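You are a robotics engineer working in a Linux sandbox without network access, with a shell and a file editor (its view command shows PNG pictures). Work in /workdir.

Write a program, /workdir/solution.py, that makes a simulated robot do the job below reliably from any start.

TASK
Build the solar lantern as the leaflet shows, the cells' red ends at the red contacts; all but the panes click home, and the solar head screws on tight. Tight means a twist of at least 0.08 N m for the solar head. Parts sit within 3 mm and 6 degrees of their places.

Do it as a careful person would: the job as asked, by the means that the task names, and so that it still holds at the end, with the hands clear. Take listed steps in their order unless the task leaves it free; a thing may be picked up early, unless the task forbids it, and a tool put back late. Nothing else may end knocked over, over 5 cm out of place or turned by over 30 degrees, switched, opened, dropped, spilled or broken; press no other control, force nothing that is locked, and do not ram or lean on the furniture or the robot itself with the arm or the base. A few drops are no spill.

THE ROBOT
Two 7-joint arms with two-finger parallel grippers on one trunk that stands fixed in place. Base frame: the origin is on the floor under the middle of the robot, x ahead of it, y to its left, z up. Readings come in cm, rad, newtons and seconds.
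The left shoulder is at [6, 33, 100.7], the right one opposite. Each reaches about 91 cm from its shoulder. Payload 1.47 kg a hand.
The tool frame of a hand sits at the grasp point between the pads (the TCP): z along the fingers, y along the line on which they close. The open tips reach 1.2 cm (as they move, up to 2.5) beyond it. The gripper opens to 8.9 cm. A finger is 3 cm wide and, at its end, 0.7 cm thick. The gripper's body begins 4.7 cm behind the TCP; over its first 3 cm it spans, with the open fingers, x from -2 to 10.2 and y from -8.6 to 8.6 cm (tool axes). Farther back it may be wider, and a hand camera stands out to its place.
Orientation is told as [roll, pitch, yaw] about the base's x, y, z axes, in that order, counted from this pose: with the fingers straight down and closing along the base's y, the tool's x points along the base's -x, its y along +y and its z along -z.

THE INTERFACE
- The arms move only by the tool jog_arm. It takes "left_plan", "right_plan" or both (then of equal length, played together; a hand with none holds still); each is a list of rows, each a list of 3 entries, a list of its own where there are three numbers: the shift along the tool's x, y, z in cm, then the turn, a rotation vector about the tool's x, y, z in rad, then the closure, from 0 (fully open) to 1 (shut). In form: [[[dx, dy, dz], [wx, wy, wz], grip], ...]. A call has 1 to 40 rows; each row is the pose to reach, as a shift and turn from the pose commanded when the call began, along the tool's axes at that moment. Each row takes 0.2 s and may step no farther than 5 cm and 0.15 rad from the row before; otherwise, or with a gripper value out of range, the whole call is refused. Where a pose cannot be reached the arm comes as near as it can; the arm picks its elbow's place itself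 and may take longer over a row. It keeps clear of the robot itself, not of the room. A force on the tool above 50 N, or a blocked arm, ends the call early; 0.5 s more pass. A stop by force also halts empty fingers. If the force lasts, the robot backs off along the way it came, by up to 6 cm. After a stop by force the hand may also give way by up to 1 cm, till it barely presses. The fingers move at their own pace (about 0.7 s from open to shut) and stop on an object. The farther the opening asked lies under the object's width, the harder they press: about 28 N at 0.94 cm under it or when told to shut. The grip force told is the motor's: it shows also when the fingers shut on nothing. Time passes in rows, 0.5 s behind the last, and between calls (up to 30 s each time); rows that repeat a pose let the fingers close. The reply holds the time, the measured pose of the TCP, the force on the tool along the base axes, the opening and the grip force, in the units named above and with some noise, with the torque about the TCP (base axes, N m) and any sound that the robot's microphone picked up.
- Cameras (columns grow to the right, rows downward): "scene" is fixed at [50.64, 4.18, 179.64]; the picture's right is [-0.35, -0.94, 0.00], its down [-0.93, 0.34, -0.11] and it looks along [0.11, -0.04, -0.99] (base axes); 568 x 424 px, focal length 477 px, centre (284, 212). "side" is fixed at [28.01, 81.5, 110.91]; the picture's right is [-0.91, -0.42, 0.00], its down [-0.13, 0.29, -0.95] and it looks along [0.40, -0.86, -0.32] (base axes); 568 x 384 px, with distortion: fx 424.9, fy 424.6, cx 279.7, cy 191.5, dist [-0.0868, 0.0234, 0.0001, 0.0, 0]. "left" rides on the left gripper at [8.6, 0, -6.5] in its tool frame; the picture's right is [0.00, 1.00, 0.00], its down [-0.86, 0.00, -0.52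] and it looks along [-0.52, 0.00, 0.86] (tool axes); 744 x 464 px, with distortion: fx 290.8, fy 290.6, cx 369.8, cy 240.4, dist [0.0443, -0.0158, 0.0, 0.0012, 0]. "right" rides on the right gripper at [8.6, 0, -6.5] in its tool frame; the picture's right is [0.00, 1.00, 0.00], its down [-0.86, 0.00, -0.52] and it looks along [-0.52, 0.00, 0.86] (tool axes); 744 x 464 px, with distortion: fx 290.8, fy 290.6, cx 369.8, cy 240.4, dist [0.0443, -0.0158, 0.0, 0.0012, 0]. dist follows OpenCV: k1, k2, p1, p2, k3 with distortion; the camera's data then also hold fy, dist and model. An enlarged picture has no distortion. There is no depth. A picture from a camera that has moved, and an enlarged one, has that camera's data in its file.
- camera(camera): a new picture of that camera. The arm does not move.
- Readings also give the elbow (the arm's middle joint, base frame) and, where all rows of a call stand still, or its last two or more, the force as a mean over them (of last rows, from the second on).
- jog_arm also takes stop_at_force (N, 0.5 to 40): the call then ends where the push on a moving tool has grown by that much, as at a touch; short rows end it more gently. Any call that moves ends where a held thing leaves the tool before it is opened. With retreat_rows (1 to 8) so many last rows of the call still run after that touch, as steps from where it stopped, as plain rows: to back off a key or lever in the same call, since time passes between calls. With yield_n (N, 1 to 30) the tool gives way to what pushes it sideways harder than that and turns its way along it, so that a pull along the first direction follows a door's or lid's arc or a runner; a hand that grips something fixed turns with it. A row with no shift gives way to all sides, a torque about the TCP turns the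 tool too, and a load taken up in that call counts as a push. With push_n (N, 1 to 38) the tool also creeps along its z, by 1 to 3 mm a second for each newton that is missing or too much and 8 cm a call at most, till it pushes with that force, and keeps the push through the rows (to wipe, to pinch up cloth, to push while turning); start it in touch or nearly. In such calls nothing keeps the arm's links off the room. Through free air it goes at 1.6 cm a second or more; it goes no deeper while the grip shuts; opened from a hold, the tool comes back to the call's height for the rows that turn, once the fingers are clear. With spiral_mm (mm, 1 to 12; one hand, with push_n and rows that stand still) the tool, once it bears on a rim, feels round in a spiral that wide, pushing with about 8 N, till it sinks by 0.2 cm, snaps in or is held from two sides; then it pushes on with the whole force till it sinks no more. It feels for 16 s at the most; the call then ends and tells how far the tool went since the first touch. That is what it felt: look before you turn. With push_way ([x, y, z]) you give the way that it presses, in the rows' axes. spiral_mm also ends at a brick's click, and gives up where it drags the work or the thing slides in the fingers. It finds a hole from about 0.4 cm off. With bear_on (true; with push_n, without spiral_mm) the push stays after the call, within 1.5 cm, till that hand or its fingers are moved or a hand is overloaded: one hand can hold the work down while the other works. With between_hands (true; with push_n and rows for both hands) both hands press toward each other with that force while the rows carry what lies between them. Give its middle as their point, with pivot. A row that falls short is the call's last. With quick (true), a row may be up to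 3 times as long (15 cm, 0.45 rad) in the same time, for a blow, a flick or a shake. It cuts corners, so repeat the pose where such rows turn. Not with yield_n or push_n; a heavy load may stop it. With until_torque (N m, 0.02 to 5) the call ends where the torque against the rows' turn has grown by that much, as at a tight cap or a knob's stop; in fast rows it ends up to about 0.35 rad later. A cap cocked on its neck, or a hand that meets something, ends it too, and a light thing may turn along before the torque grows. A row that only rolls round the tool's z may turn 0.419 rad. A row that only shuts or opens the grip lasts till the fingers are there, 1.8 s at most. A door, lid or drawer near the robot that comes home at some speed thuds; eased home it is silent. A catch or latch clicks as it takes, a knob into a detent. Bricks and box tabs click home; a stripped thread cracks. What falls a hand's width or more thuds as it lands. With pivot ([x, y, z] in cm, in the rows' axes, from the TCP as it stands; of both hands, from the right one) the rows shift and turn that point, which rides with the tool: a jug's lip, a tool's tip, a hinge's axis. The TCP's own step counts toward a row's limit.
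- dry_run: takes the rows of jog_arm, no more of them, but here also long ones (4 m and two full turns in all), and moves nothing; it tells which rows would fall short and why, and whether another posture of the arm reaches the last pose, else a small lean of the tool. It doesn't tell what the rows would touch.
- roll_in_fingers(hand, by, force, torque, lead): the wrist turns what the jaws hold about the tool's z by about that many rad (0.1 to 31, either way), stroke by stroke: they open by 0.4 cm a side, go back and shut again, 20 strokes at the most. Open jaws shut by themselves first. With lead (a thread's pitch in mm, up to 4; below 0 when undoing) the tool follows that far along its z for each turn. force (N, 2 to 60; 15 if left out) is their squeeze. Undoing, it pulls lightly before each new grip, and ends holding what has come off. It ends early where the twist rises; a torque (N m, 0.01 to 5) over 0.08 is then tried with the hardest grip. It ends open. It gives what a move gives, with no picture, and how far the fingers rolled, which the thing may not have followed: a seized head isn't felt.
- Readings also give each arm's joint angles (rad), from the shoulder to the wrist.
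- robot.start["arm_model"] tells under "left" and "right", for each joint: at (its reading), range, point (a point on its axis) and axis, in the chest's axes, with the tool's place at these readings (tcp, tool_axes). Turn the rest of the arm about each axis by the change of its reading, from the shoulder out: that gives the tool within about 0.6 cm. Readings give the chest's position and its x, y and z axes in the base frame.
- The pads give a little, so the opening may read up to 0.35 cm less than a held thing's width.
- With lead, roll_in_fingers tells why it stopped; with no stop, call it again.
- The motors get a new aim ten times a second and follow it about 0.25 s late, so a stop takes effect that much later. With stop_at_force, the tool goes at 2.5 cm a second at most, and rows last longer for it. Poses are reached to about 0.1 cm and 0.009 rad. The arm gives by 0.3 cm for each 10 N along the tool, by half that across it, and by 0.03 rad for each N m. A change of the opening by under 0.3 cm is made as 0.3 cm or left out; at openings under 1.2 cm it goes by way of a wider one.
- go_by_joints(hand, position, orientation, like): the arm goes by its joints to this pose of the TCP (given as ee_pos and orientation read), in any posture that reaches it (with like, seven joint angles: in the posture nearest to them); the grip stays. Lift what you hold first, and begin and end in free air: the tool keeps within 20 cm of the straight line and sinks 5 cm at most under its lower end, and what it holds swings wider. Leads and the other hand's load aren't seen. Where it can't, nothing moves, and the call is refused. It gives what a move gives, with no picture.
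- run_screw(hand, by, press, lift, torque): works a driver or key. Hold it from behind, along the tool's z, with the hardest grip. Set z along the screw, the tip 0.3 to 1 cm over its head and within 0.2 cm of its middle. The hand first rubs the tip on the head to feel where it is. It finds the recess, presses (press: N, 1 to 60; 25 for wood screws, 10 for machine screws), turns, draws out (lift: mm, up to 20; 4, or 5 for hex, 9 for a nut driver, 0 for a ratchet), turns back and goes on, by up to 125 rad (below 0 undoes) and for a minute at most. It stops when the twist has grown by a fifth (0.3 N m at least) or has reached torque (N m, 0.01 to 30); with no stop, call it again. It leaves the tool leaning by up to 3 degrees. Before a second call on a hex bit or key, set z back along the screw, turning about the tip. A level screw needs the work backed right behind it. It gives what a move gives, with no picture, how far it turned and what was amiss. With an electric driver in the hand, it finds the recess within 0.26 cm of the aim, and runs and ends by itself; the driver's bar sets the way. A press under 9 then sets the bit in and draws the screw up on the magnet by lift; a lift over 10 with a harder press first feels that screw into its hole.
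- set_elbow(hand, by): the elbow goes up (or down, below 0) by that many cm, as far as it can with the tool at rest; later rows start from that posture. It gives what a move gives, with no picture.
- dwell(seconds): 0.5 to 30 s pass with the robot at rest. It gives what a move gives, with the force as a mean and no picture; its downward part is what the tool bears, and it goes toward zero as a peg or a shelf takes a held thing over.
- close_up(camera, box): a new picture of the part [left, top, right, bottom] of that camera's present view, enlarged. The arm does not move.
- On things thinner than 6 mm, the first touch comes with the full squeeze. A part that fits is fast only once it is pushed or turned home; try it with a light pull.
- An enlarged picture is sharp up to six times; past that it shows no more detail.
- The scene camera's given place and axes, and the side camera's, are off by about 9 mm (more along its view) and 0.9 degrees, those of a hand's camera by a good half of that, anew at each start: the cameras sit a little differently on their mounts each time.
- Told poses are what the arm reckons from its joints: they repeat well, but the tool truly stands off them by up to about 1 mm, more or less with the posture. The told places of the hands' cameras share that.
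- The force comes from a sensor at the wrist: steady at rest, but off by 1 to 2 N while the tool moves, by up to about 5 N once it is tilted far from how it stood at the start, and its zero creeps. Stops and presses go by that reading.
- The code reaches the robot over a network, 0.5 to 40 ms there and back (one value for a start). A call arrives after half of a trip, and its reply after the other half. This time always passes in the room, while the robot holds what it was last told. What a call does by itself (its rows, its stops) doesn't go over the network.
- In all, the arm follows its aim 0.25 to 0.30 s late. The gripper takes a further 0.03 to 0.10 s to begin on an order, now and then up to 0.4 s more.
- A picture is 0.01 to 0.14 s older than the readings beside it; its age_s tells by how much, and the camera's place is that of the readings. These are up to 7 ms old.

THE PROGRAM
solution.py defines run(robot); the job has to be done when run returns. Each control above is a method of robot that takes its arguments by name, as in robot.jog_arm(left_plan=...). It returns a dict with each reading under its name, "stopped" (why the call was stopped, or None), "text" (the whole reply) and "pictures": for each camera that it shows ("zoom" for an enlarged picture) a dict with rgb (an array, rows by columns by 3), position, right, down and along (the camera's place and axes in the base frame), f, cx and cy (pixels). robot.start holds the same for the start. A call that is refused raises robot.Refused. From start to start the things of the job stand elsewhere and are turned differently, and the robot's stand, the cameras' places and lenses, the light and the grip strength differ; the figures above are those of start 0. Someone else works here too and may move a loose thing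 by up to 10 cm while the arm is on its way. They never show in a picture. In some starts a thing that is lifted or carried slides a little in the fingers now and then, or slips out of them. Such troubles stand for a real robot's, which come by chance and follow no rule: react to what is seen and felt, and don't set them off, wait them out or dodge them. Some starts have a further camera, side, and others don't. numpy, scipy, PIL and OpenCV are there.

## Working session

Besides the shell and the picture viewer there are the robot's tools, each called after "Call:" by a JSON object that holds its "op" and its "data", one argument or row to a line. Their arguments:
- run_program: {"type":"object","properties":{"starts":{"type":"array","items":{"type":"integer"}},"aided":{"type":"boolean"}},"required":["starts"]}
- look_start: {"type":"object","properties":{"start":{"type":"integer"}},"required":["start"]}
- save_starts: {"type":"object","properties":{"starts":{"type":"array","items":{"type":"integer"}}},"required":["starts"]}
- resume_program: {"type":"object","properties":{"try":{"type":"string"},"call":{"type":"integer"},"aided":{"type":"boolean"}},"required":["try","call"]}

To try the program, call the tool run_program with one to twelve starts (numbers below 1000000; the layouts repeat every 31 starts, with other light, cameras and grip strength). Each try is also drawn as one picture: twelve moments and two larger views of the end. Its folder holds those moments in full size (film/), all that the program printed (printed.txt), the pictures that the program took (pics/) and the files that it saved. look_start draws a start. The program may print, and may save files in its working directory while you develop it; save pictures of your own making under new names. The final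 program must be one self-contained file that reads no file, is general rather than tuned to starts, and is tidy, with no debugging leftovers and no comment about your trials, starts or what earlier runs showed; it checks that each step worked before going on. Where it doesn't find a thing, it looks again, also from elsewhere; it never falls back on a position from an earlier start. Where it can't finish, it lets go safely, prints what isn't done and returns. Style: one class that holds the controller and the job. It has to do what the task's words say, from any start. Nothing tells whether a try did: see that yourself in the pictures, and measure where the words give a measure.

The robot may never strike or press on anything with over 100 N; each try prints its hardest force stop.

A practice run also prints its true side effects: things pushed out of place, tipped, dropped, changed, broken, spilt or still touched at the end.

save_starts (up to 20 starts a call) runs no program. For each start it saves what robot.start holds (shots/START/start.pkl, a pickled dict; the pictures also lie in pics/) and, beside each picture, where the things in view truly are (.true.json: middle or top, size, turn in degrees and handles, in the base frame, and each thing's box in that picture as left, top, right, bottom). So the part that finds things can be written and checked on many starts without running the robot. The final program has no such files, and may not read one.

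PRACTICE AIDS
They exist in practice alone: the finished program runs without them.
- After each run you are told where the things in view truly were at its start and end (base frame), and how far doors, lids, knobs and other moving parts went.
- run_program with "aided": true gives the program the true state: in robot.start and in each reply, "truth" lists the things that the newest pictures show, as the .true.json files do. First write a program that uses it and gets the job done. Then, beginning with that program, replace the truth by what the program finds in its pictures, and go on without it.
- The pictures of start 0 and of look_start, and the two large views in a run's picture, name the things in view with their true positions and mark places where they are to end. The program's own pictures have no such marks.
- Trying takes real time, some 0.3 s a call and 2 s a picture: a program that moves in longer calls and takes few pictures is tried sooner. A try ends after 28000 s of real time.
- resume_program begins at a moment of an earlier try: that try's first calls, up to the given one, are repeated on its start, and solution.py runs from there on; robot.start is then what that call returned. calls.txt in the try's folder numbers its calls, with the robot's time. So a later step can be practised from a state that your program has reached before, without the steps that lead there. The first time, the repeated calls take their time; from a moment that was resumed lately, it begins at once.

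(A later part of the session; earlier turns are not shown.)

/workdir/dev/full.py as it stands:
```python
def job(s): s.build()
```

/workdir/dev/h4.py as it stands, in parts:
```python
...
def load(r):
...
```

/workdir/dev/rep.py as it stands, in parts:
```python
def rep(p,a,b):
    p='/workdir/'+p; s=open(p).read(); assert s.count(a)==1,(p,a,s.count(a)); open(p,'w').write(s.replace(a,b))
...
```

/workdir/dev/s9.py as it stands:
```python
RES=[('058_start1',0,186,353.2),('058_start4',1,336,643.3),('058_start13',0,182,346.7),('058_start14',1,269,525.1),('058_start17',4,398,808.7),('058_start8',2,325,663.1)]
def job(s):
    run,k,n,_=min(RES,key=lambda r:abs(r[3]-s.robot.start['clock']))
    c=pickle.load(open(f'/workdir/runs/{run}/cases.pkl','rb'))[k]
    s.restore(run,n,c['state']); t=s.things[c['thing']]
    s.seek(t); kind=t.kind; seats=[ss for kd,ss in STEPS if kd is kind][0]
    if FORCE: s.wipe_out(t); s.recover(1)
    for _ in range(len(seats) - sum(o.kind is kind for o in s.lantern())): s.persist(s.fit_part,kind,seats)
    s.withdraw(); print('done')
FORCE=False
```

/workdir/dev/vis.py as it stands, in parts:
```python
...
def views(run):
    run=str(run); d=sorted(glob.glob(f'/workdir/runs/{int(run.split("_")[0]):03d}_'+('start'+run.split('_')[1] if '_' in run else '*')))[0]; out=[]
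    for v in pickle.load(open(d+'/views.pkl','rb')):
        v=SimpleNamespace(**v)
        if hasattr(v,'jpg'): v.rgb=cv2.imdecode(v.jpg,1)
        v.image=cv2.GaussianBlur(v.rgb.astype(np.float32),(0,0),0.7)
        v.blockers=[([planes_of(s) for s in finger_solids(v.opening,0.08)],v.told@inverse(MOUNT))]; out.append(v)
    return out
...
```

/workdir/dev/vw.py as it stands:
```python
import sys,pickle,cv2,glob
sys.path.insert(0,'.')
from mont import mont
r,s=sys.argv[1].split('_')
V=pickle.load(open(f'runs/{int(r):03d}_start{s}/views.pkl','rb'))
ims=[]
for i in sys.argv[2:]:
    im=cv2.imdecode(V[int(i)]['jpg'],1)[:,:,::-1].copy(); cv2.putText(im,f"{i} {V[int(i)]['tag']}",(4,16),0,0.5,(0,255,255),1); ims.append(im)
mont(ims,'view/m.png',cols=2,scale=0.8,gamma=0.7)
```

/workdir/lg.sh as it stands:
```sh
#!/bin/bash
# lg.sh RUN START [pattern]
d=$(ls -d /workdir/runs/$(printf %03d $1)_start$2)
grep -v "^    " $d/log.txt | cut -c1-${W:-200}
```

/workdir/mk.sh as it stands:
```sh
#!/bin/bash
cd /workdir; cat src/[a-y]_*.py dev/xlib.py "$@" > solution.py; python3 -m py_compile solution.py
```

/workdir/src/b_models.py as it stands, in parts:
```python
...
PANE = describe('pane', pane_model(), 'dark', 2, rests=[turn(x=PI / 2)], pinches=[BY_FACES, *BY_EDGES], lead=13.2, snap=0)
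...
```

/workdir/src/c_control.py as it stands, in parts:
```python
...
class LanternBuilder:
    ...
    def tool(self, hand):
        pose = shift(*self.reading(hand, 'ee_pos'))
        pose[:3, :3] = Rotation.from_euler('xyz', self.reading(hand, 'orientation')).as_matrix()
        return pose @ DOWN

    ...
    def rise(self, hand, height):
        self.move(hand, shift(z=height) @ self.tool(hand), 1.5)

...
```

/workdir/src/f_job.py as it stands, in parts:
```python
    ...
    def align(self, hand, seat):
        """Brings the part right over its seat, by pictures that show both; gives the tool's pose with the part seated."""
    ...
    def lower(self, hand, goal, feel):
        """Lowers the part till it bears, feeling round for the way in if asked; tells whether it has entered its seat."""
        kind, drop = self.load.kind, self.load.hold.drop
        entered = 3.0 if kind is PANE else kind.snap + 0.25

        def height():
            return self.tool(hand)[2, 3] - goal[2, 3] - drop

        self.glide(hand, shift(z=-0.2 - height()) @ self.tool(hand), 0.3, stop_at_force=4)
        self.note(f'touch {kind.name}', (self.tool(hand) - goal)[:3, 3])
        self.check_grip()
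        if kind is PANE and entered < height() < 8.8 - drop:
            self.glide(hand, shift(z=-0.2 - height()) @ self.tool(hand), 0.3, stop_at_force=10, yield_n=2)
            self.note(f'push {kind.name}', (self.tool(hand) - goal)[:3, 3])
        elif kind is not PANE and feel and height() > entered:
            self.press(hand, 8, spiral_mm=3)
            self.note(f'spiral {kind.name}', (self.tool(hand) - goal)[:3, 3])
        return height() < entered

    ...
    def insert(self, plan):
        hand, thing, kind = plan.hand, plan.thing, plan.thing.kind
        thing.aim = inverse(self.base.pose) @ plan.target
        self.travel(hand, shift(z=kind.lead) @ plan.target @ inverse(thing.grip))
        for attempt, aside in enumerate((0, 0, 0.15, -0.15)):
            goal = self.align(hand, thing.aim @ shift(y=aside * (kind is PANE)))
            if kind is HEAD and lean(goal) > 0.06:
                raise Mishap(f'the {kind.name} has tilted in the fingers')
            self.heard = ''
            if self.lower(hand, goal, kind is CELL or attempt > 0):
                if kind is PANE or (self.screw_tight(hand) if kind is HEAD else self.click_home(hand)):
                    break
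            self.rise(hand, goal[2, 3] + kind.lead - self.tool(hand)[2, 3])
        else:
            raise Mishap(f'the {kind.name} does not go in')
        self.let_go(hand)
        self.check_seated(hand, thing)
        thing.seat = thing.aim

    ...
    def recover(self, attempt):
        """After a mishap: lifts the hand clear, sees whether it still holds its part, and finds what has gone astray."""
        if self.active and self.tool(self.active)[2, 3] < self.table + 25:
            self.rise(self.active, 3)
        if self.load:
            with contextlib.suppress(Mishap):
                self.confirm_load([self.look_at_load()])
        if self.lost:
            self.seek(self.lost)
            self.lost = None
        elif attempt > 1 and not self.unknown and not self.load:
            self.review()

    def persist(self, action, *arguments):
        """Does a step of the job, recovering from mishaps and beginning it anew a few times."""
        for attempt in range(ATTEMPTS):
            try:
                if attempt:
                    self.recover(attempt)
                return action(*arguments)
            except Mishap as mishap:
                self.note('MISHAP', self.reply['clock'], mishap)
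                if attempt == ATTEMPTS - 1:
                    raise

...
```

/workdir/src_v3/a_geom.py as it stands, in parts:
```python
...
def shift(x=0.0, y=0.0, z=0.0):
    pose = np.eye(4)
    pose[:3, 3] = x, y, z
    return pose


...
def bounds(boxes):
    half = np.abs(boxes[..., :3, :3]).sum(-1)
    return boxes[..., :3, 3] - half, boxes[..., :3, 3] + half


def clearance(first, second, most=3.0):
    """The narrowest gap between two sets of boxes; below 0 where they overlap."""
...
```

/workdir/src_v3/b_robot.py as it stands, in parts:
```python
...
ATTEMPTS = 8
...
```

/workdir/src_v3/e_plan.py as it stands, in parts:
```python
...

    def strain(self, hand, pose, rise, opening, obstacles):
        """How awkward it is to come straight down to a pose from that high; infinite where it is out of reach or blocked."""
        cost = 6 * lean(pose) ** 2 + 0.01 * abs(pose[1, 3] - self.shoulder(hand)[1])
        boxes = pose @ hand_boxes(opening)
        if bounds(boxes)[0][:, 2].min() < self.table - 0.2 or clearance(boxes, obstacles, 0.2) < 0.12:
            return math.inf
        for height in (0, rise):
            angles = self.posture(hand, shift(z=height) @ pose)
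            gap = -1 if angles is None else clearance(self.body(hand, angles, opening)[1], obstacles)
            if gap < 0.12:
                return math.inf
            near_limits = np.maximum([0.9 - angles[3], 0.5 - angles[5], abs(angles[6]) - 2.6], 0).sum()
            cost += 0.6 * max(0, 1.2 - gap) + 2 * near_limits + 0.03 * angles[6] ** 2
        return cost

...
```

```bash
cd /workdir && grep -v "^      " runs/059_start4/log.txt | awk '/PICK pane right call 460/{p=1} p' | grep -v "^    [0-9]* [0-9]*s jog_ r .*g 2[0-9.]* j3 [-0-9.]*  $" | cut -c1-330 | head -50; echo; grep -v "^      \(any\|cand\)" runs/061_start1/log.txt | tail -n 62 | cut -c1-170 | grep -v "^  File\|^    [a-z^]"
```

```text
PICK pane right call 460 [ 52.2  -19.6   74.15] -> [51.37  0.04 87.87] cost 20.88
    461 962s jog_ r [ 55.31 -12.81 100.77] F [-0.1 -0.1  0.8] w 8.88 g 0.1 j3 -0.01  
    462 965s go_b r [ 51.62 -18.77  82.77] F [-0.1 -0.1  1. ] w 8.88 g 0.1 j3 0.04  
    463 967s jog_ r [ 51.74 -18.73  79.43] F [-0.2 -0.5  0.9] w 8.88 g 0.1 j3 0.04 {'stop_at_force': 8} 
    465 968s jog_ r [ 51.43 -18.74  78.73] F [-0.4  0.1  0.9] w 8.88 g 0.1 j3 0.04  
    466 970s jog_ r [ 51.61 -18.7   76.05] F [ 0.  -0.2  0.8] w 8.88 g 0.0 j3 0.04 {'stop_at_force': 5} 
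    467 973s jog_ r [ 51.52 -18.76  75.19] F [-0.3  0.   1.3] w 8.88 g 0.0 j3 0.04 {'stop_at_force': 2.5} ['stopped in row 9 (right hand): touch']
    473 989s jog_ r [ 50.09   0.06 100.01] F [-0.2  0.8  1.2] w 8.23 g 27.7 j3 0.35 {'stop_at_force': 8} 
    475 992s go_b l [ 35.93   5.3  122.78] F [ 0.8 -0.1 -0.8] w 8.88 g 0.1 j3 0.0  
  align pane [ 0.08  0.01  0.15 -0.    0.   -0.  ]
  align pane [-0.04 -0.06 -0.05  0.   -0.   -0.  ]
    480 1002s jog_ r [50.16  0.14 97.01] F [-0.4  0.5  1.7] w 8.23 g 27.6 j3 0.35 {'stop_at_force': 4} ['stopped in row 13 (right hand): touch']
  touch pane [ 0.05 -0.01 10.05]
  align pane [-0.01 -0.05 -0.05  0.   -0.   -0.  ]
    484 1010s jog_ r [50.16  0.09 96.94] F [-0.1  0.2  1.5] w 8.23 g 27.5 j3 0.35 {'stop_at_force': 4} ['stopped in row 14 (right hand): touch']
  touch pane [ 0.06 -0.06  9.98]
  align pane [-0.02 -0.28 -0.09  0.   -0.   -0.  ]
  align pane [-0.    0.12  0.09  0.   -0.   -0.  ]
  align pane [ 0.06 -0.01 -0.03  0.01  0.    0.01]
    494 1024s jog_ r [50.01  0.11 96.8 ] F [0.  0.5 1. ] w 8.23 g 28.0 j3 0.36 {'stop_at_force': 4} ['stopped in row 14 (right hand): touch']
  touch pane [ 0.04 -0.04  9.84]
  align pane [ 0.09  0.29 -0.05  0.01  0.    0.01]
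  align pane [-0.02 -0.11  0.05 -0.01  0.   -0.  ]
  align pane [-0.    0.04 -0.03  0.   -0.   -0.  ]
    504 1040s jog_ r [50.2   0.19 97.03] F [-0.3  0.   1.5] w 8.23 g 28.3 j3 0.36 {'stop_at_force': 4} ['stopped in row 14 (right hand): touch']
  touch pane [-0.05  0.04 10.08]
  MISHAP 1041.4 the pane does not go in
PICK pane right call 506 [ 51.45   0.09 101.1 ] -> [51.37  0.04 87.87] cost 15.07
    507 1046s go_b l [ 37.07  45.03 113.01] F [ 0.9 -0.4 -0.2] w 8.88 g 0.0 j3 -0.0  
    508 1047s set_ r [ 50.19   0.21 100.18] F [-0.2  0.6  1. ] w 8.23 g 28.2 j3 0.36 {'by': 15} ['right hand out of reach, approached as far as the arm can: row 1']
    511 1051s go_b l [ 35.93   5.21 122.86] F [ 0.6 -0.6  0.2] w 8.88 g 0.1 j3 0.01  
  align pane [ 0.1  -0.01  0.01  0.   -0.   -0.  ]
  align pane [-0.01  0.03 -0.   -0.   -0.   -0.  ]
    516 1061s jog_ r [50.11  0.1  96.91] F [-0.2  0.2  1.8] w 8.23 g 27.5 j3 0.36 {'stop_at_force': 4} ['stopped in row 14 (right hand): touch']
  touch pane [ 0.01 -0.05  9.95]
  align pane [-0.01 -0.01 -0.01 -0.   -0.   -0.  ]
    520 1070s jog_ r [50.12  0.12 96.93] F [-0.3 -0.1  1.9] w 8.23 g 27.8 j3 0.36 {'stop_at_force': 4} ['stopped in row 14 (right hand): touch']
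  touch pane [ 0.02 -0.03  9.97]
  align pane [-0.13 -0.2  -0.06 -0.   -0.   -0.  ]
  align pane [ 0.03  0.04  0.02 -0.    0.   -0.  ]
    527 1085s jog_ r [49.91  0.03 90.75] F [-0.4  0.6  0.7] w 8.23 g 27.6 j3 0.35 {'stop_at_force': 4} 
  touch pane [-0.04 -0.12  3.79]
    528 1086s jog_ r [49.91  0.03 90.76] F [-0.4  0.9  1.2] w 8.88 g 0.1 j3 0.35  
    529 1089s jog_ r [ 49.91   0.06 103.47] F [-0.4  0.9  1.2] w 8.88 g 0.0 j3 0.36  
    530 1092s go_b l [ 36.99  45.01 112.98] F [ 0.6 -0.1 -0.1] w 8.88 g 0.0 j3 0.0  
    531 1095s go_b r [ 58.94   2.16 104.06] F [-0.8 -0.2  0.5] w 8.88 g 0.1 j3 -0.0  
    533 1100s go_b l [ 32.87   6.31 106.96] F [ 1.  -0.4 -0.3] w 8.88 g 0.1 j3 0.0  
  placed pane [-0.   -0.   -0.03  0.   -0.   -0.  ]
    535 1105s go_b l [ 37.01  45.01 112.94] F [ 0.8 -0.2 -0.5] w 8.88 g 0.1 j3 0.0  
    536 1107s go_b r [ 36.98 -34.01 112.94] F [-0.4 -0.1  0.7] w 8.88 g 0.0 j3 -0.01  

  MISHAP 469.8 stopped in row 6 (right hand): the force on the tool changed by as much as was asked; the commanded pose now lies on the row's line, as far along as the to
    241 471s jog_ r [ 65.01 -19.76  81.88] F [ 0.2 -0.2  0.4] w 1.6 g 27.8 j3 0.01  
      fit post [14] [-0. -0.  0.  0. -0.  0.] 0.98
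      fit post [14] [-0. -0.  0.  0.  0.  0.] 0.98
      fit post [14] [ 0.48 -0.   -1.85  0.    0.01  0.  ] 0.87
PICK post right call 242 [ 65.01 -20.04  79.83] -> [ 65.   -20.05  74.76] cost 36.32
    243 474s jog_ r [ 65.   -19.76  84.29] F [ 0.5 -0.2  0. ] w 1.6 g 27.9 j3 0.01  
    244 474s jog_ r [ 64.99 -19.77  84.32] F [ 0.2 -0.3  0. ] w 1.6 g 28.6 j3 0.01  
    245 476s jog_ r [ 65.02 -19.77  80.82] F [ 0.  -0.2  0.2] w 1.6 g 27.8 j3 0.01 {'stop_at_force': 8} 
      fit post [15] [-0.  0.  0.  0.  0. -0.] 0.99
      fit post [15] [-0.01 -0.    0.01  0.    0.   -0.  ] 0.99
      fit post [15] [ 0.46 -0.   -1.86  0.    0.01 -0.  ] 0.88
    247 479s jog_ r [ 65.12 -19.75  78.9 ] F [-0.4 -0.3  1.1] w 1.6 g 27.9 j3 0.01 {'stop_at_force': 5} ['stopped in row 7 (right hand): touch']
  MISHAP 478.9 stopped in row 7 (right hand): the force on the tool changed by as much as was asked; the commanded pose now lies on the row's line, as far along as the to
    248 480s jog_ r [ 65.07 -19.79  81.94] F [ 0.  -0.5  0.1] w 1.6 g 28.2 j3 0.02  
      fit post [16] [-0. -0.  0.  0. -0.  0.] 0.99
      fit post [16] [-0. -0.  0.  0.  0. -0.] 0.99
      fit post [16] [ 0.42 -0.   -1.86  0.    0.01  0.  ] 0.88
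PICK post right call 249 [ 65.06 -20.09  79.89] -> [ 65.   -20.05  74.76] cost 36.32
    250 483s jog_ r [ 65.04 -19.77  84.22] F [ 0.  -0.4 -0.2] w 1.6 g 27.8 j3 0.02  
    251 484s jog_ r [ 65.06 -19.76  84.34] F [ 0.2 -0.1  0.2] w 1.6 g 28.2 j3 0.02  
    252 486s jog_ r [ 64.95 -19.71  80.81] F [-0.1 -0.4  0.3] w 1.6 g 27.8 j3 0.02 {'stop_at_force': 8} 
      fit post [17] [-0.  0.  0.  0.  0. -0.] 0.99
      fit post [17] [-0.01  0.    0.01  0.    0.   -0.  ] 0.99
      fit post [17] [ 0.52 -0.   -1.86  0.    0.01 -0.  ] 0.87
    254 488s jog_ r [ 65.02 -19.73  78.9 ] F [ 0.  -0.5  0.7] w 1.6 g 27.9 j3 0.02 {'stop_at_force': 5} ['stopped in row 6 (right hand): touch']
  MISHAP 487.8 stopped in row 6 (right hand): the force on the tool changed by as much as was asked; the commanded pose now lies on the row's line, as far along as the to
    255 489s jog_ r [ 65.   -19.83  81.92] F [ 0.  -0.6 -0.1] w 1.6 g 28.4 j3 0.03  
      fit post [18] [-0. -0.  0.  0. -0.  0.] 0.99
      fit post [18] [-0. -0.  0.  0. -0.  0.] 0.99
      fit post [18] [ 0.4  -0.   -1.87  0.    0.01 -0.  ] 0.88
PICK post right call 256 [ 65.   -20.12  79.86] -> [ 65.   -20.05  74.76] cost 36.32
    257 492s jog_ r [ 65.   -19.79  84.34] F [ 0.1 -0.2  0.1] w 1.6 g 27.7 j3 0.03  
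    258 493s jog_ r [ 64.98 -19.8   84.3 ] F [ 0.2 -0.3  0.2] w 1.6 g 28.2 j3 0.03  
    259 495s jog_ r [ 64.99 -19.75  80.74] F [ 0.  -0.2  0.2] w 1.6 g 28.2 j3 0.03 {'stop_at_force': 8} 
      fit post [19] [-0. -0.  0.  0.  0. -0.] 0.99
      fit post [19] [-0.01 -0.    0.01  0.    0.   -0.  ] 0.99
      fit post [19] [ 1.44 -0.01 -1.84  0.    0.02 -0.  ] 0.82
    261 497s jog_ r [ 65.06 -19.75  78.89] F [-0.2 -0.2  1.1] w 1.6 g 27.9 j3 0.03 {'stop_at_force': 5} ['stopped in row 6 (right hand): touch']
  MISHAP 497.3 stopped in row 6 (right hand): the force on the tool changed by as much as was asked; the commanded pose now lies on the row's line, as far along as the to
Traceback (most recent call last):
<run_path>.Mishap: stopped in row 6 (right hand): the force on the tool changed by as much as was asked; the commanded pose now lies on the row's line, as far along as th
```

```bash
cd /workdir && python3 - <<'E'
import pickle
V=pickle.load(open('runs/059_start4/views.pkl','rb'))
print([(i,v['tag'],v['hand'][0]) for i,v in enumerate(V) if int(v['tag'][1:])>470][:12])
E
awk '/PICK pane right call 460/{p=1} p' runs/059_start4/log.txt | grep "fit\|touch p\|align" | head -24 | cut -c1-120; python3 - <<'E'
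import pickle,os
V=pickle.load(open('/workdir/runs/059_start4/views.pkl','rb'))
ix=[str(i) for i,v in enumerate(V) if int(v['tag'][1:])>476][:4]
os.system('cd /workdir; python3 dev/vw.py 59_4 '+' '.join(ix))
for i in ix: print([ (o['centre'],o.get('tilt'),o.get('turn')) for o in V[int(i)]['truth'] if 'pane' in o['name'] and o['centre'][2]>85], [o['centre'] for o in V[int(i)]['truth'] if 'base' in o['name']])
E
```

```text
[(33, 'c474', 'r'), (34, 'c476', 'l'), (35, 'c478', 'r'), (36, 'c479', 'l'), (37, 'c482', 'r'), (38, 'c483', 'l'), (39, 'c486', 'r'), (40, 'c487', 'l'), (41, 'c489', 'r'), (42, 'c490', 'l'), (43, 'c492', 'r'), (44, 'c493', 'l')]
      fit pane [32] [ 0.09  0.09  0.07 -0.    0.   -0.  ] 0.86
      fit base [34] [ 0.08  0.31 -0.03  0.01 -0.   -0.01] 0.31
      fit pane [33] [ 0.1  -0.03 -0.   -0.    0.    0.  ] 0.94
      fit pane [33] [ 0.1  -0.03 -0.   -0.    0.    0.  ] 0.93
      fit pane [33] [-0.38 -0.11 -1.07 -0.01 -0.16 -0.01] 0.54
  align pane [ 0.08  0.01  0.15 -0.    0.   -0.  ]
      fit base [36] [ 0.07  0.31 -0.03  0.01 -0.   -0.01] 0.3
      fit pane [35] [-0.03 -0.02  0.03 -0.   -0.    0.  ] 0.9
      fit pane [35] [-0.03 -0.02  0.03 -0.   -0.    0.  ] 0.9
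      fit pane [35] [-0.5  -0.1  -1.07 -0.01 -0.17 -0.  ] 0.54
  align pane [-0.04 -0.06 -0.05  0.   -0.   -0.  ]
  touch pane [ 0.05 -0.01 10.05]
      fit base [38] [ 0.07  0.3  -0.02  0.01 -0.   -0.01] 0.3
      fit pane [37] [-0.  0.  0.  0.  0. -0.] 0.91
      fit pane [37] [-0.  0.  0.  0.  0. -0.] 0.91
      fit pane [37] [-0.31 -0.06 -1.37 -0.01 -0.11 -0.  ] 0.65
  align pane [-0.01 -0.05 -0.05  0.   -0.   -0.  ]
  touch pane [ 0.06 -0.06  9.98]
      fit base [40] [ 0.09  0.31 -0.01  0.01 -0.   -0.01] 0.29
      fit pane [39] [-0.  0.  0.  0.  0. -0.] 0.91
      fit pane [39] [-0.  0.  0.  0.  0.  0.] 0.91
      fit pane [39] [-0.31 -0.06 -1.37 -0.01 -0.11 -0.  ] 0.64
  align pane [-0.02 -0.28 -0.09  0.   -0.   -0.  ]
      fit base [42] [ 0.07  0.31 -0.02  0.01  0.   -0.01] 0.31
[([51.5, 0.3, 96.2], 179, None)] [[55.8, 0.0, 75.8]]
[([51.5, 0.3, 96.2], 179, None)] [[55.8, 0.0, 75.8]]
[([51.5, 0.3, 96.2], 179, None)] [[55.8, 0.0, 75.8]]
[([51.5, 0.3, 96.2], 179, None)] [[55.8, 0.0, 75.8]]
```

View /workdir/view/m.png

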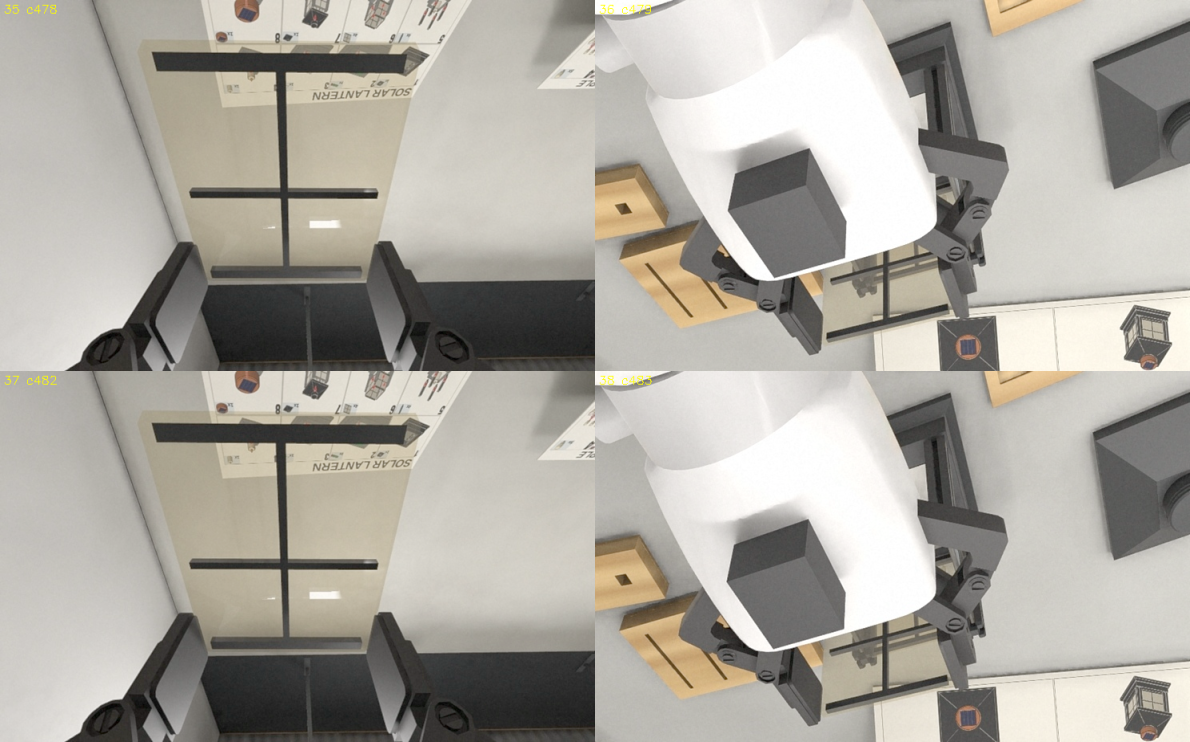

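```bash
cd /workdir && python3 - <<'E'
import sys; sys.path.insert(0,'dev')
from rep import rep
rep('src/f_job.py', "        if kind is PANE and entered < height() < 8.8 - drop:", "        if kind is PANE and entered < height() < 8.8:")
rep('src/f_job.py', """        for attempt, aside in enumerate((0, 0, 0.15, -0.15)):
            goal = self.align(hand, thing.aim @ shift(y=aside * (kind is PANE)))
""", """        for attempt, aside in enumerate((0, 0, 0.2, -0.2, 0.4, -0.4) if kind is PANE else (0, 0, 0, 0)):
            goal = self.align(hand, thing.aim @ shift(y=aside))
""")
rep('src/f_job.py', """        if self.active and self.tool(self.active)[2, 3] < self.table + 25:
            self.rise(self.active, 3)
""", """        if self.active and self.tool(self.active)[2, 3] < self.table + 25:
            self.snags.append(self.tool(self.active))
            self.rise(self.active, 3)
""")
rep('src/f_job.py', """        for attempt in range(ATTEMPTS):
            try:""", """        self.snags = []
        for attempt in range(ATTEMPTS):
            try:""")
rep('src/c_control.py', """        self.lost = None
        self.active = None
""", """        self.lost = None
        self.snags = []
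        self.active = None
""")
rep('src/e_plan.py', """    def strain(self, hand, pose, rise, opening, obstacles):""", """    def snagged(self, pose):
        \"\"\"Tells whether the present step has gone wrong twice with the tool at this pose or just over it.\"\"\"
        return sum((np.abs(snag - pose)[:3] < np.c_[np.full((3, 3), 0.2), (1, 1, 3)]).all() for snag in self.snags) > 1

    def strain(self, hand, pose, rise, opening, obstacles):""")
rep('src/e_plan.py', """        if bounds(boxes)[0][:, 2].min() < self.table - 0.2 or clearance(boxes, obstacles, 0.2) < 0.12:""", """        if bounds(boxes)[0][:, 2].min() < self.table - 0.2 or self.snagged(pose) or clearance(boxes, obstacles, 0.2) < 0.12:""")
E
./mk.sh dev/s9.py; grep -n "class F" -A22 dev/t1.py | head -40
```

```text
(no output)
```

Call:
{"op": "resume_program", "data": {
  "try": "058_start1",
  "call": 186,
  "aided": true
}}

```text
start 1: the program ran to its end; ended at 564 s after 103 calls; force stops 0; side effects: none; picture: runs/062_start1/film.png
truly, at the start (base frame, cm): lantern base middle [68.5, 2.8, 75.8], turned -153.0 degrees; lantern pane middle [63.6, -23.9, 79.6], turned -7.0 degrees; lantern pane middle [63.0, -28.2, 79.6], turned -7.0 degrees; lantern pane middle [62.5, -32.6, 79.6], turned -7.0 degrees; lantern pane middle [61.9, -37.0, 79.6], turned -7.0 degrees; rechargeable cell middle [56.2, 21.7, 75.2], turned -113.0 degrees; rechargeable cell middle [60.1, 20.0, 75.2], turned -113.0 degrees; battery cover middle [53.7, 5.0, 74.9], turned 92.0 degrees; electric candle middle [70.2, -15.8, 75.7], turned -18.0 degrees; corner post middle [50.5, -12.7, 80.6], turned -94.0 degrees; corner post middle [50.2, -17.5, 80.6], turned -94.0 degrees; corner post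 middle [49.9, -22.3, 80.6], turned -94.0 degrees; corner post middle [49.6, -27.1, 80.6], turned -94.0 degrees; lantern roof middle [73.0, 23.0, 77.0], turned 71.0 degrees; solar head middle [59.0, 37.3, 75.1], turned 74.0 degrees; post holder middle [50.0, -19.9, 75.1], turned -94.0 degrees
truly, at the end (base frame, cm): lantern base middle [56.0, 0.1, 75.8], turned 180.0 degrees; lantern pane middle [63.6, -23.9, 79.6], turned -7.0 degrees; lantern pane middle [63.0, -28.2, 79.6], turned -7.0 degrees; lantern pane middle [62.5, -32.6, 79.6], turned -7.0 degrees; lantern pane middle [61.9, -37.0, 79.6], turned -7.0 degrees; battery cover middle [56.0, 0.1, 78.2], turned 90.0 degrees; electric candle middle [56.0, 0.1, 81.1], turned -56.0 degrees; corner post middle [60.6, 4.7, 82.1], turned 0.0 degrees; corner post middle [60.6, -4.5, 82.1], turned 180.0 degrees; corner post middle [51.4, -4.5, 82.1], turned -180.0 degrees; corner post middle [51.4, 4.7, 82.1], turned -90.0 degrees; lantern roof middle [73.0, 23.0, 77.0], turned 71.0 degrees; solar head middle [59.0, 37.3, 75.1], turned 74.0 degrees; post holder middle [50.0, -19.9, 75.1], turned -94.0 degrees
done
```

Call:
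{"op": "resume_program", "data": {
  "try": "058_start14",
  "call": 269,
  "aided": true
}}

```text
start 14: the program ran to its end; ended at 1371 s after 329 calls; force stops 0; side effects: none; picture: runs/063_start14/film.png
truly, at the start (base frame, cm): lantern base middle [69.1, -6.5, 75.8], turned 61.0 degrees; lantern pane middle [68.2, -23.6, 79.6], turned -28.0 degrees; lantern pane middle [66.2, -27.5, 79.6], turned -28.0 degrees; lantern pane middle [64.1, -31.4, 79.6], turned -28.0 degrees; lantern pane middle [62.1, -35.3, 79.6], turned -28.0 degrees; rechargeable cell middle [50.9, 11.2, 75.2], turned -76.0 degrees; rechargeable cell middle [55.0, 12.2, 75.2], turned -76.0 degrees; battery cover middle [53.6, 0.1, 74.9], turned 19.0 degrees; electric candle middle [68.5, 7.2, 75.7], turned 176.0 degrees; corner post middle [50.5, -16.3, 80.6], turned -85.0 degrees; corner post middle [50.9, -21.0, 80.6], turned -85.0 degrees; corner post middle [51.2, -25.8, 80.6], turned -85.0 degrees; corner post middle [51.6, -30.6, 80.6], turned -85.0 degrees; lantern roof middle [69.8, 18.5, 77.0], turned -2.0 degrees; solar head middle [54.3, 30.2, 75.1], turned -75.0 degrees; post holder middle [51.0, -23.4, 75.1], turned -85.0 degrees
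truly, at the end (base frame, cm): lantern base middle [57.9, -3.0, 75.8], turned 1.0 degrees; lantern pane middle [64.6, -10.3, 78.6], turned 33.0 degrees; lantern pane middle [62.6, -3.0, 82.7], turned 91.0 degrees; lantern pane middle [57.9, -7.6, 82.7], turned 1.0 degrees; lantern pane middle [57.9, 1.5, 82.7], turned 1.0 degrees; rechargeable cell middle [57.9, -1.4, 76.3], turned 1.0 degrees; rechargeable cell middle [57.9, -4.6, 76.3], turned 1.0 degrees; battery cover middle [57.9, -3.0, 78.2], turned 1.0 degrees; electric candle middle [57.9, -3.0, 81.1], turned -133.0 degrees; corner post middle [62.5, -7.5, 82.1], turned -180.0 degrees; corner post middle [62.4, 1.7, 82.1], turned -90.0 degrees; corner post middle [53.3, -7.6, 82.1], turned -90.0 degrees; corner post middle [53.2, 1.6, 82.1], turned 1.0 degrees; lantern roof middle [69.8, 18.5, 77.0], turned -2.0 degrees; solar head middle [54.3, 30.2, 75.1], turned -75.0 degrees; pane holder middle [65.2, -29.3, 75.2], turned -118.0 degrees
EXC Mishap('the pane lies so that it cannot be taken to its place')
```

```bash
cd /workdir && ./lg.sh 62 1 | grep -v align | head -24 | cut -c1-130; echo; ./lg.sh 63 14 | grep -v "align\|review" | head -24 | cut -c1-130
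```

```text
  seek post [53.25 -8.53 73.97]
  seek found [51.18 -8.1  78.34] [ 0.01 -0.97 -0.22]  ('corner post', array([51.2, -8.3, 77.9]))
STEP 192 fit_part post
PICK post right call 192 [51.11 -2.2  79.68] -> [ 69.   -19.05  74.76] cost 38.64
  MISHAP 383.5 the post has been moved
PICK post left call 197 [ 51.41 -13.96  76.79] -> [60.55  4.61 75.97] cost 14.66
  touch post [ 0.02 -0.05  0.2 ]
  press 20 [60.43  5.34 82.69] heard: snap
STEP 221 fit_part post
PICK post right call 221 [ 50.19 -17.38  74.56] -> [60.34 -4.73 76.07] cost 1.06
  touch post [ 0.06 -0.    0.08]
  press 20 [60.81 -4.52 87.99] heard: snap
STEP 240 fit_part post
PICK post right call 240 [ 49.91 -22.18  74.56] -> [51.41 -4.59 76.06] cost 0.94
  touch post [0.05 0.04 1.4 ]
  touch post [-0.    0.01  1.39]
  spiral post [-0.07  0.11  0.03]
  press 20 [51.52 -4.44 87.87] heard: snap
STEP 264 fit_part post
PICK post right call 264 [ 49.63 -26.97  74.56] -> [51.37  4.72 76.04] cost 0.9
  touch post [0.05 0.03 0.09]
  press 20 [51.49  4.76 87.93] heard: snap

  seek pane [65.11 -9.08 74.  ]
  seek found [ 66.34 -13.25  78.96] [ 0.13 -0.25  0.96]  ('lantern pane', array([ 64.5, -10.3,  78.6]))
STEP 275 fit_part pane
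PICK pane right call 275 [ 65.69 -11.97  74.06] -> [62.54 -2.88 77.57] cost 1.61
  MISHAP 550.9 the pane is not where it was
  seek pane [ 65.69 -11.97  74.06]
  seek found [ 64.64 -10.34  78.62] [-0.24  0.37  0.9 ]  ('lantern pane', array([ 64.5, -10.3,  78.6]))
  MISHAP 566.2 the pane lies so that it cannot be taken to its place
  seek pane [ 65.87 -12.21  74.03]
  seek found [ 64.61 -10.4   78.6 ] [-0.24  0.37  0.9 ]  ('lantern pane', array([ 64.5, -10.3,  78.6]))
  MISHAP 616.1 the pane lies so that it cannot be taken to its place
  seek pane [ 65.85 -12.3   74.03]
  seek found [67.86 17.1  74.75] [0.06 1.   0.07]  ('lantern roof', array([69.8, 18.5, 77. ]))
PICK pane right call 337 [ 66.43 -27.44  74.48] -> [62.54 -2.88 77.57] cost 1.15
  touch pane [-0.02  0.03  0.07]
  placed pane [ 0.   -0.    0.04 -0.    0.    0.  ]
STEP 355 fit_part pane
PICK pane right call 355 [ 64.35 -31.37  74.43] -> [58.04 -7.56 77.66] cost 1.0
  touch pane [-0.06  0.06  0.04]
  placed pane [-0.   -0.    0.04  0.   -0.    0.  ]
STEP 379 fit_part pane
PICK pane right call 379 [ 62.32 -35.29  74.41] -> [58.05  1.53 77.65] cost 0.96
  touch pane [-0.02  0.02  0.07]
  placed pane [-0.   -0.    0.07 -0.   -0.    0.  ]
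```

```bash
cd /workdir && P=1 V=5 python3 dev/cs.py 63_14:1,2 58_14:1 2>&1 | cut -c1-200
```

```text
63_14 1 pane True [ 64.62 -10.32  78.56] [-0.24  0.36  0.9 ] askew [([64.5, -10.3, 78.6], 26), ([66.2, -27.5, 79.6], 2)] 8s
      askew [ 64.62 -10.32  78.56] [-0.24  0.36  0.9 ] 0.8 0.38
      askew [ 64.64 -10.34  78.61] [-0.24  0.37  0.9 ] 0.8 0.36
      askew [ 65.2  -10.11  78.81] [ 0.08 -0.45 -0.89] 0.53 0.37
      askew [ 66.22 -13.82  78.55] [ 0.19 -0.37  0.91] 0.48 0.37
      askew [ 66.69 -13.49  78.53] [ 0.21 -0.35  0.91] 0.47 0.37
     NOPLAN ['DRAG None'] t cannot be taken to its place 3s
63_14 2 pane True [ 64.61 -10.32  78.53] [-0.24  0.36  0.9 ] askew [([64.5, -10.3, 78.6], 26), ([66.2, -27.5, 79.6], 2)] 9s
      askew [ 64.61 -10.32  78.53] [ 0.24 -0.36 -0.9 ] 0.86 0.42
      askew [ 65.82 -13.55  78.47] [ 0.12 -0.28  0.95] 0.45 0.41
      askew [ 66.9  -13.03  79.01] [ 0.18 -0.27  0.95] 0.45 0.39
      askew [ 66.02 -13.38  78.65] [ 0.07 -0.32  0.95] 0.44 0.39
      askew [ 66.38 -13.34  78.87] [ 0.04 -0.36  0.93] 0.46 0.37
     NOPLAN ['DRAG None'] t cannot be taken to its place 4s
58_14 1 pane True [ 64.64 -10.42  78.79] [-0.23  0.35  0.91] askew [([64.5, -10.3, 78.6], 26), ([66.2, -27.5, 79.6], 2)] 9s
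      askew [ 64.64 -10.42  78.76] [ 0.23 -0.34 -0.91] 0.79 0.41
      askew [ 64.64 -10.42  78.79] [-0.23  0.35  0.91] 0.76 0.34
      askew [ 66.62 -12.82  78.36] [-0.21  0.21 -0.95] 0.48 0.43
      askew [ 66.1  -13.39  78.93] [ 0.14 -0.22  0.97] 0.45 0.42
      askew [ 66.48 -13.1   78.79] [ 0.25 -0.2   0.95] 0.45 0.41
     plan ['paneR0.0/0.4[7.8]'] 1s
```

View /workdir/view/m.png

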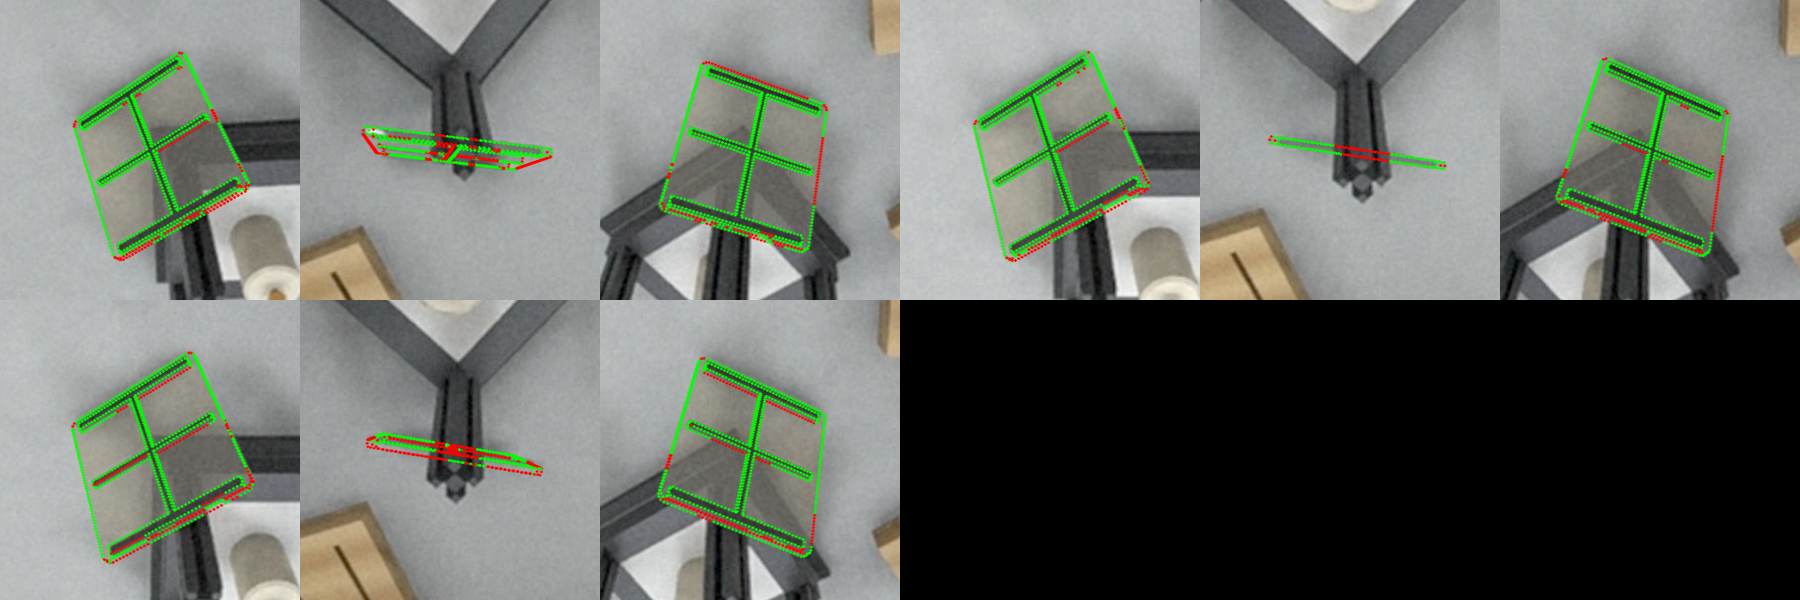

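Call:
{"op": "resume_program", "data": {
  "try": "058_start17",
  "call": 398,
  "aided": true
}}

```text
start 17: the program ran to its end; ended at 1105 s after 124 calls; force stops 0; side effects: none; picture: runs/064_start17/film.png
truly, at the start (base frame, cm): lantern base middle [68.8, 3.3, 75.8], turned -1.0 degrees; lantern pane middle [64.5, -22.2, 79.6], turned 14.0 degrees; lantern pane middle [65.6, -26.5, 79.6], turned 14.0 degrees; lantern pane middle [66.6, -30.8, 79.6], turned 14.0 degrees; lantern pane middle [67.7, -35.0, 79.6], turned 14.0 degrees; rechargeable cell middle [50.8, 17.0, 75.2], turned -83.0 degrees; rechargeable cell middle [55.0, 17.6, 75.2], turned -83.0 degrees; battery cover middle [53.4, -2.6, 74.9], turned 163.0 degrees; electric candle middle [69.3, -9.1, 75.7], turned -127.0 degrees; corner post middle [49.8, -20.5, 80.6], turned -84.0 degrees; corner post middle [50.3, -25.3, 80.6], turned -84.0 degrees; corner post middle [50.8, -30.1, 80.6], turned -84.0 degrees; corner post middle [51.3, -34.9, 80.6], turned -84.0 degrees; lantern roof middle [56.2, 32.5, 77.0], turned -111.0 degrees; solar head middle [43.3, 33.1, 75.1], turned 28.0 degrees; post holder middle [50.6, -27.7, 75.1], turned -84.0 degrees
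truly, at the end (base frame, cm): lantern base middle [56.7, -1.8, 75.8], turned 1.0 degrees; lantern pane middle [52.1, -1.8, 82.7], turned -89.0 degrees; lantern pane middle [61.3, -1.7, 82.7], turned 90.0 degrees; lantern pane middle [56.8, -6.4, 82.7], turned -180.0 degrees; lantern pane middle [56.6, 2.9, 82.7], turned 0.0 degrees; rechargeable cell middle [56.7, -0.2, 76.3], turned 0.0 degrees; rechargeable cell middle [56.7, -3.4, 76.3], turned 1.0 degrees; battery cover middle [56.7, -1.8, 78.2], turned -179.0 degrees; electric candle middle [56.7, -1.8, 81.1], turned 34.0 degrees; corner post middle [61.3, -6.3, 82.1], turned -89.0 degrees; corner post middle [61.2, 2.9, 82.1], turned -89.0 degrees; corner post middle [52.1, -6.4, 82.1], turned -89.0 degrees; corner post middle [52.0, 2.8, 82.1], turned 91.0 degrees; lantern roof middle [56.2, 32.5, 77.0], turned -111.0 degrees; solar head middle [43.3, 33.1, 75.1], turned 28.0 degrees; post holder middle [50.5, -27.7, 75.1], turned -84.0 degrees
done
```

```bash
cd /workdir && ./lg.sh 64 17 | grep -v "align\|review" | head -40 | cut -c1-130
```

```text
  seek pane [ 61.15 -21.75  73.95]
  seek found [ 60.84 -18.2   75.78] [ 0.01 -0.96  0.29]  ('lantern pane', array([ 60.8, -18.4,  75.8]))
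STEP 404 fit_part pane
PICK pane right call 404 [ 60.79 -13.32  74.31] -> [56.7  -6.26 77.61] cost 16.05
  touch pane [ 0.21 -0.01  3.86]
  placed pane [-0.   -0.   -0.01  0.   -0.   -0.  ]
STEP 427 fit_part pane
PICK pane right call 427 [ 67.84 -35.07  74.35] -> [56.71  2.95 77.67] cost 0.96
  touch pane [ 0.02 -0.04  6.1 ]
  push pane [ 0.05 -0.03 -0.07]
  placed pane [-0.   -0.   -0.06  0.   -0.   -0.  ]
STEP 450 fit_part pane
  DRAG pane right [ 71.19 -13.2   76.8 ] 0.0 [-7.94 -0.95  0.  ]
  MISHAP 961.3 the pane lies so that it cannot be taken to its place
  seek pane [ 61.97 -19.44  74.04]
  seek found [ 57.38 -14.88  74.01] [-0.12  0.99  0.  ]  ('lantern pane', array([ 57.4, -15.1,  74.1]))
  MISHAP 975.9 the pane lies so that it cannot be taken to its place
  seek pane [ 57.99 -19.95  73.99]
  seek found [ 57.38 -14.9   74.05] [ 0.12 -0.99  0.  ]  ('lantern pane', array([ 57.4, -15.1,  74.1]))
PICK pane left call 472 [56.76 -9.84 74.05] -> [63.39 22.61 74.1 ] cost 69.19
PICK pane left call 491 [63.41 22.64 74.18] -> [52.17 -1.69 87.81] cost 20.71
  touch pane [-0.01 -0.04  9.92]
  push pane [ 0.01 -0.04  9.88]
  touch pane [ 0.03 -0.04  9.94]
  push pane [-0.   -0.05  9.89]
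  touch pane [-0.03 -0.1   3.73]
  placed pane [-0.    0.    0.02 -0.   -0.   -0.  ]
```

```bash
cd /workdir && ./mk.sh dev/full.py && cp -r src src_v4
```

```text
(no output)
```

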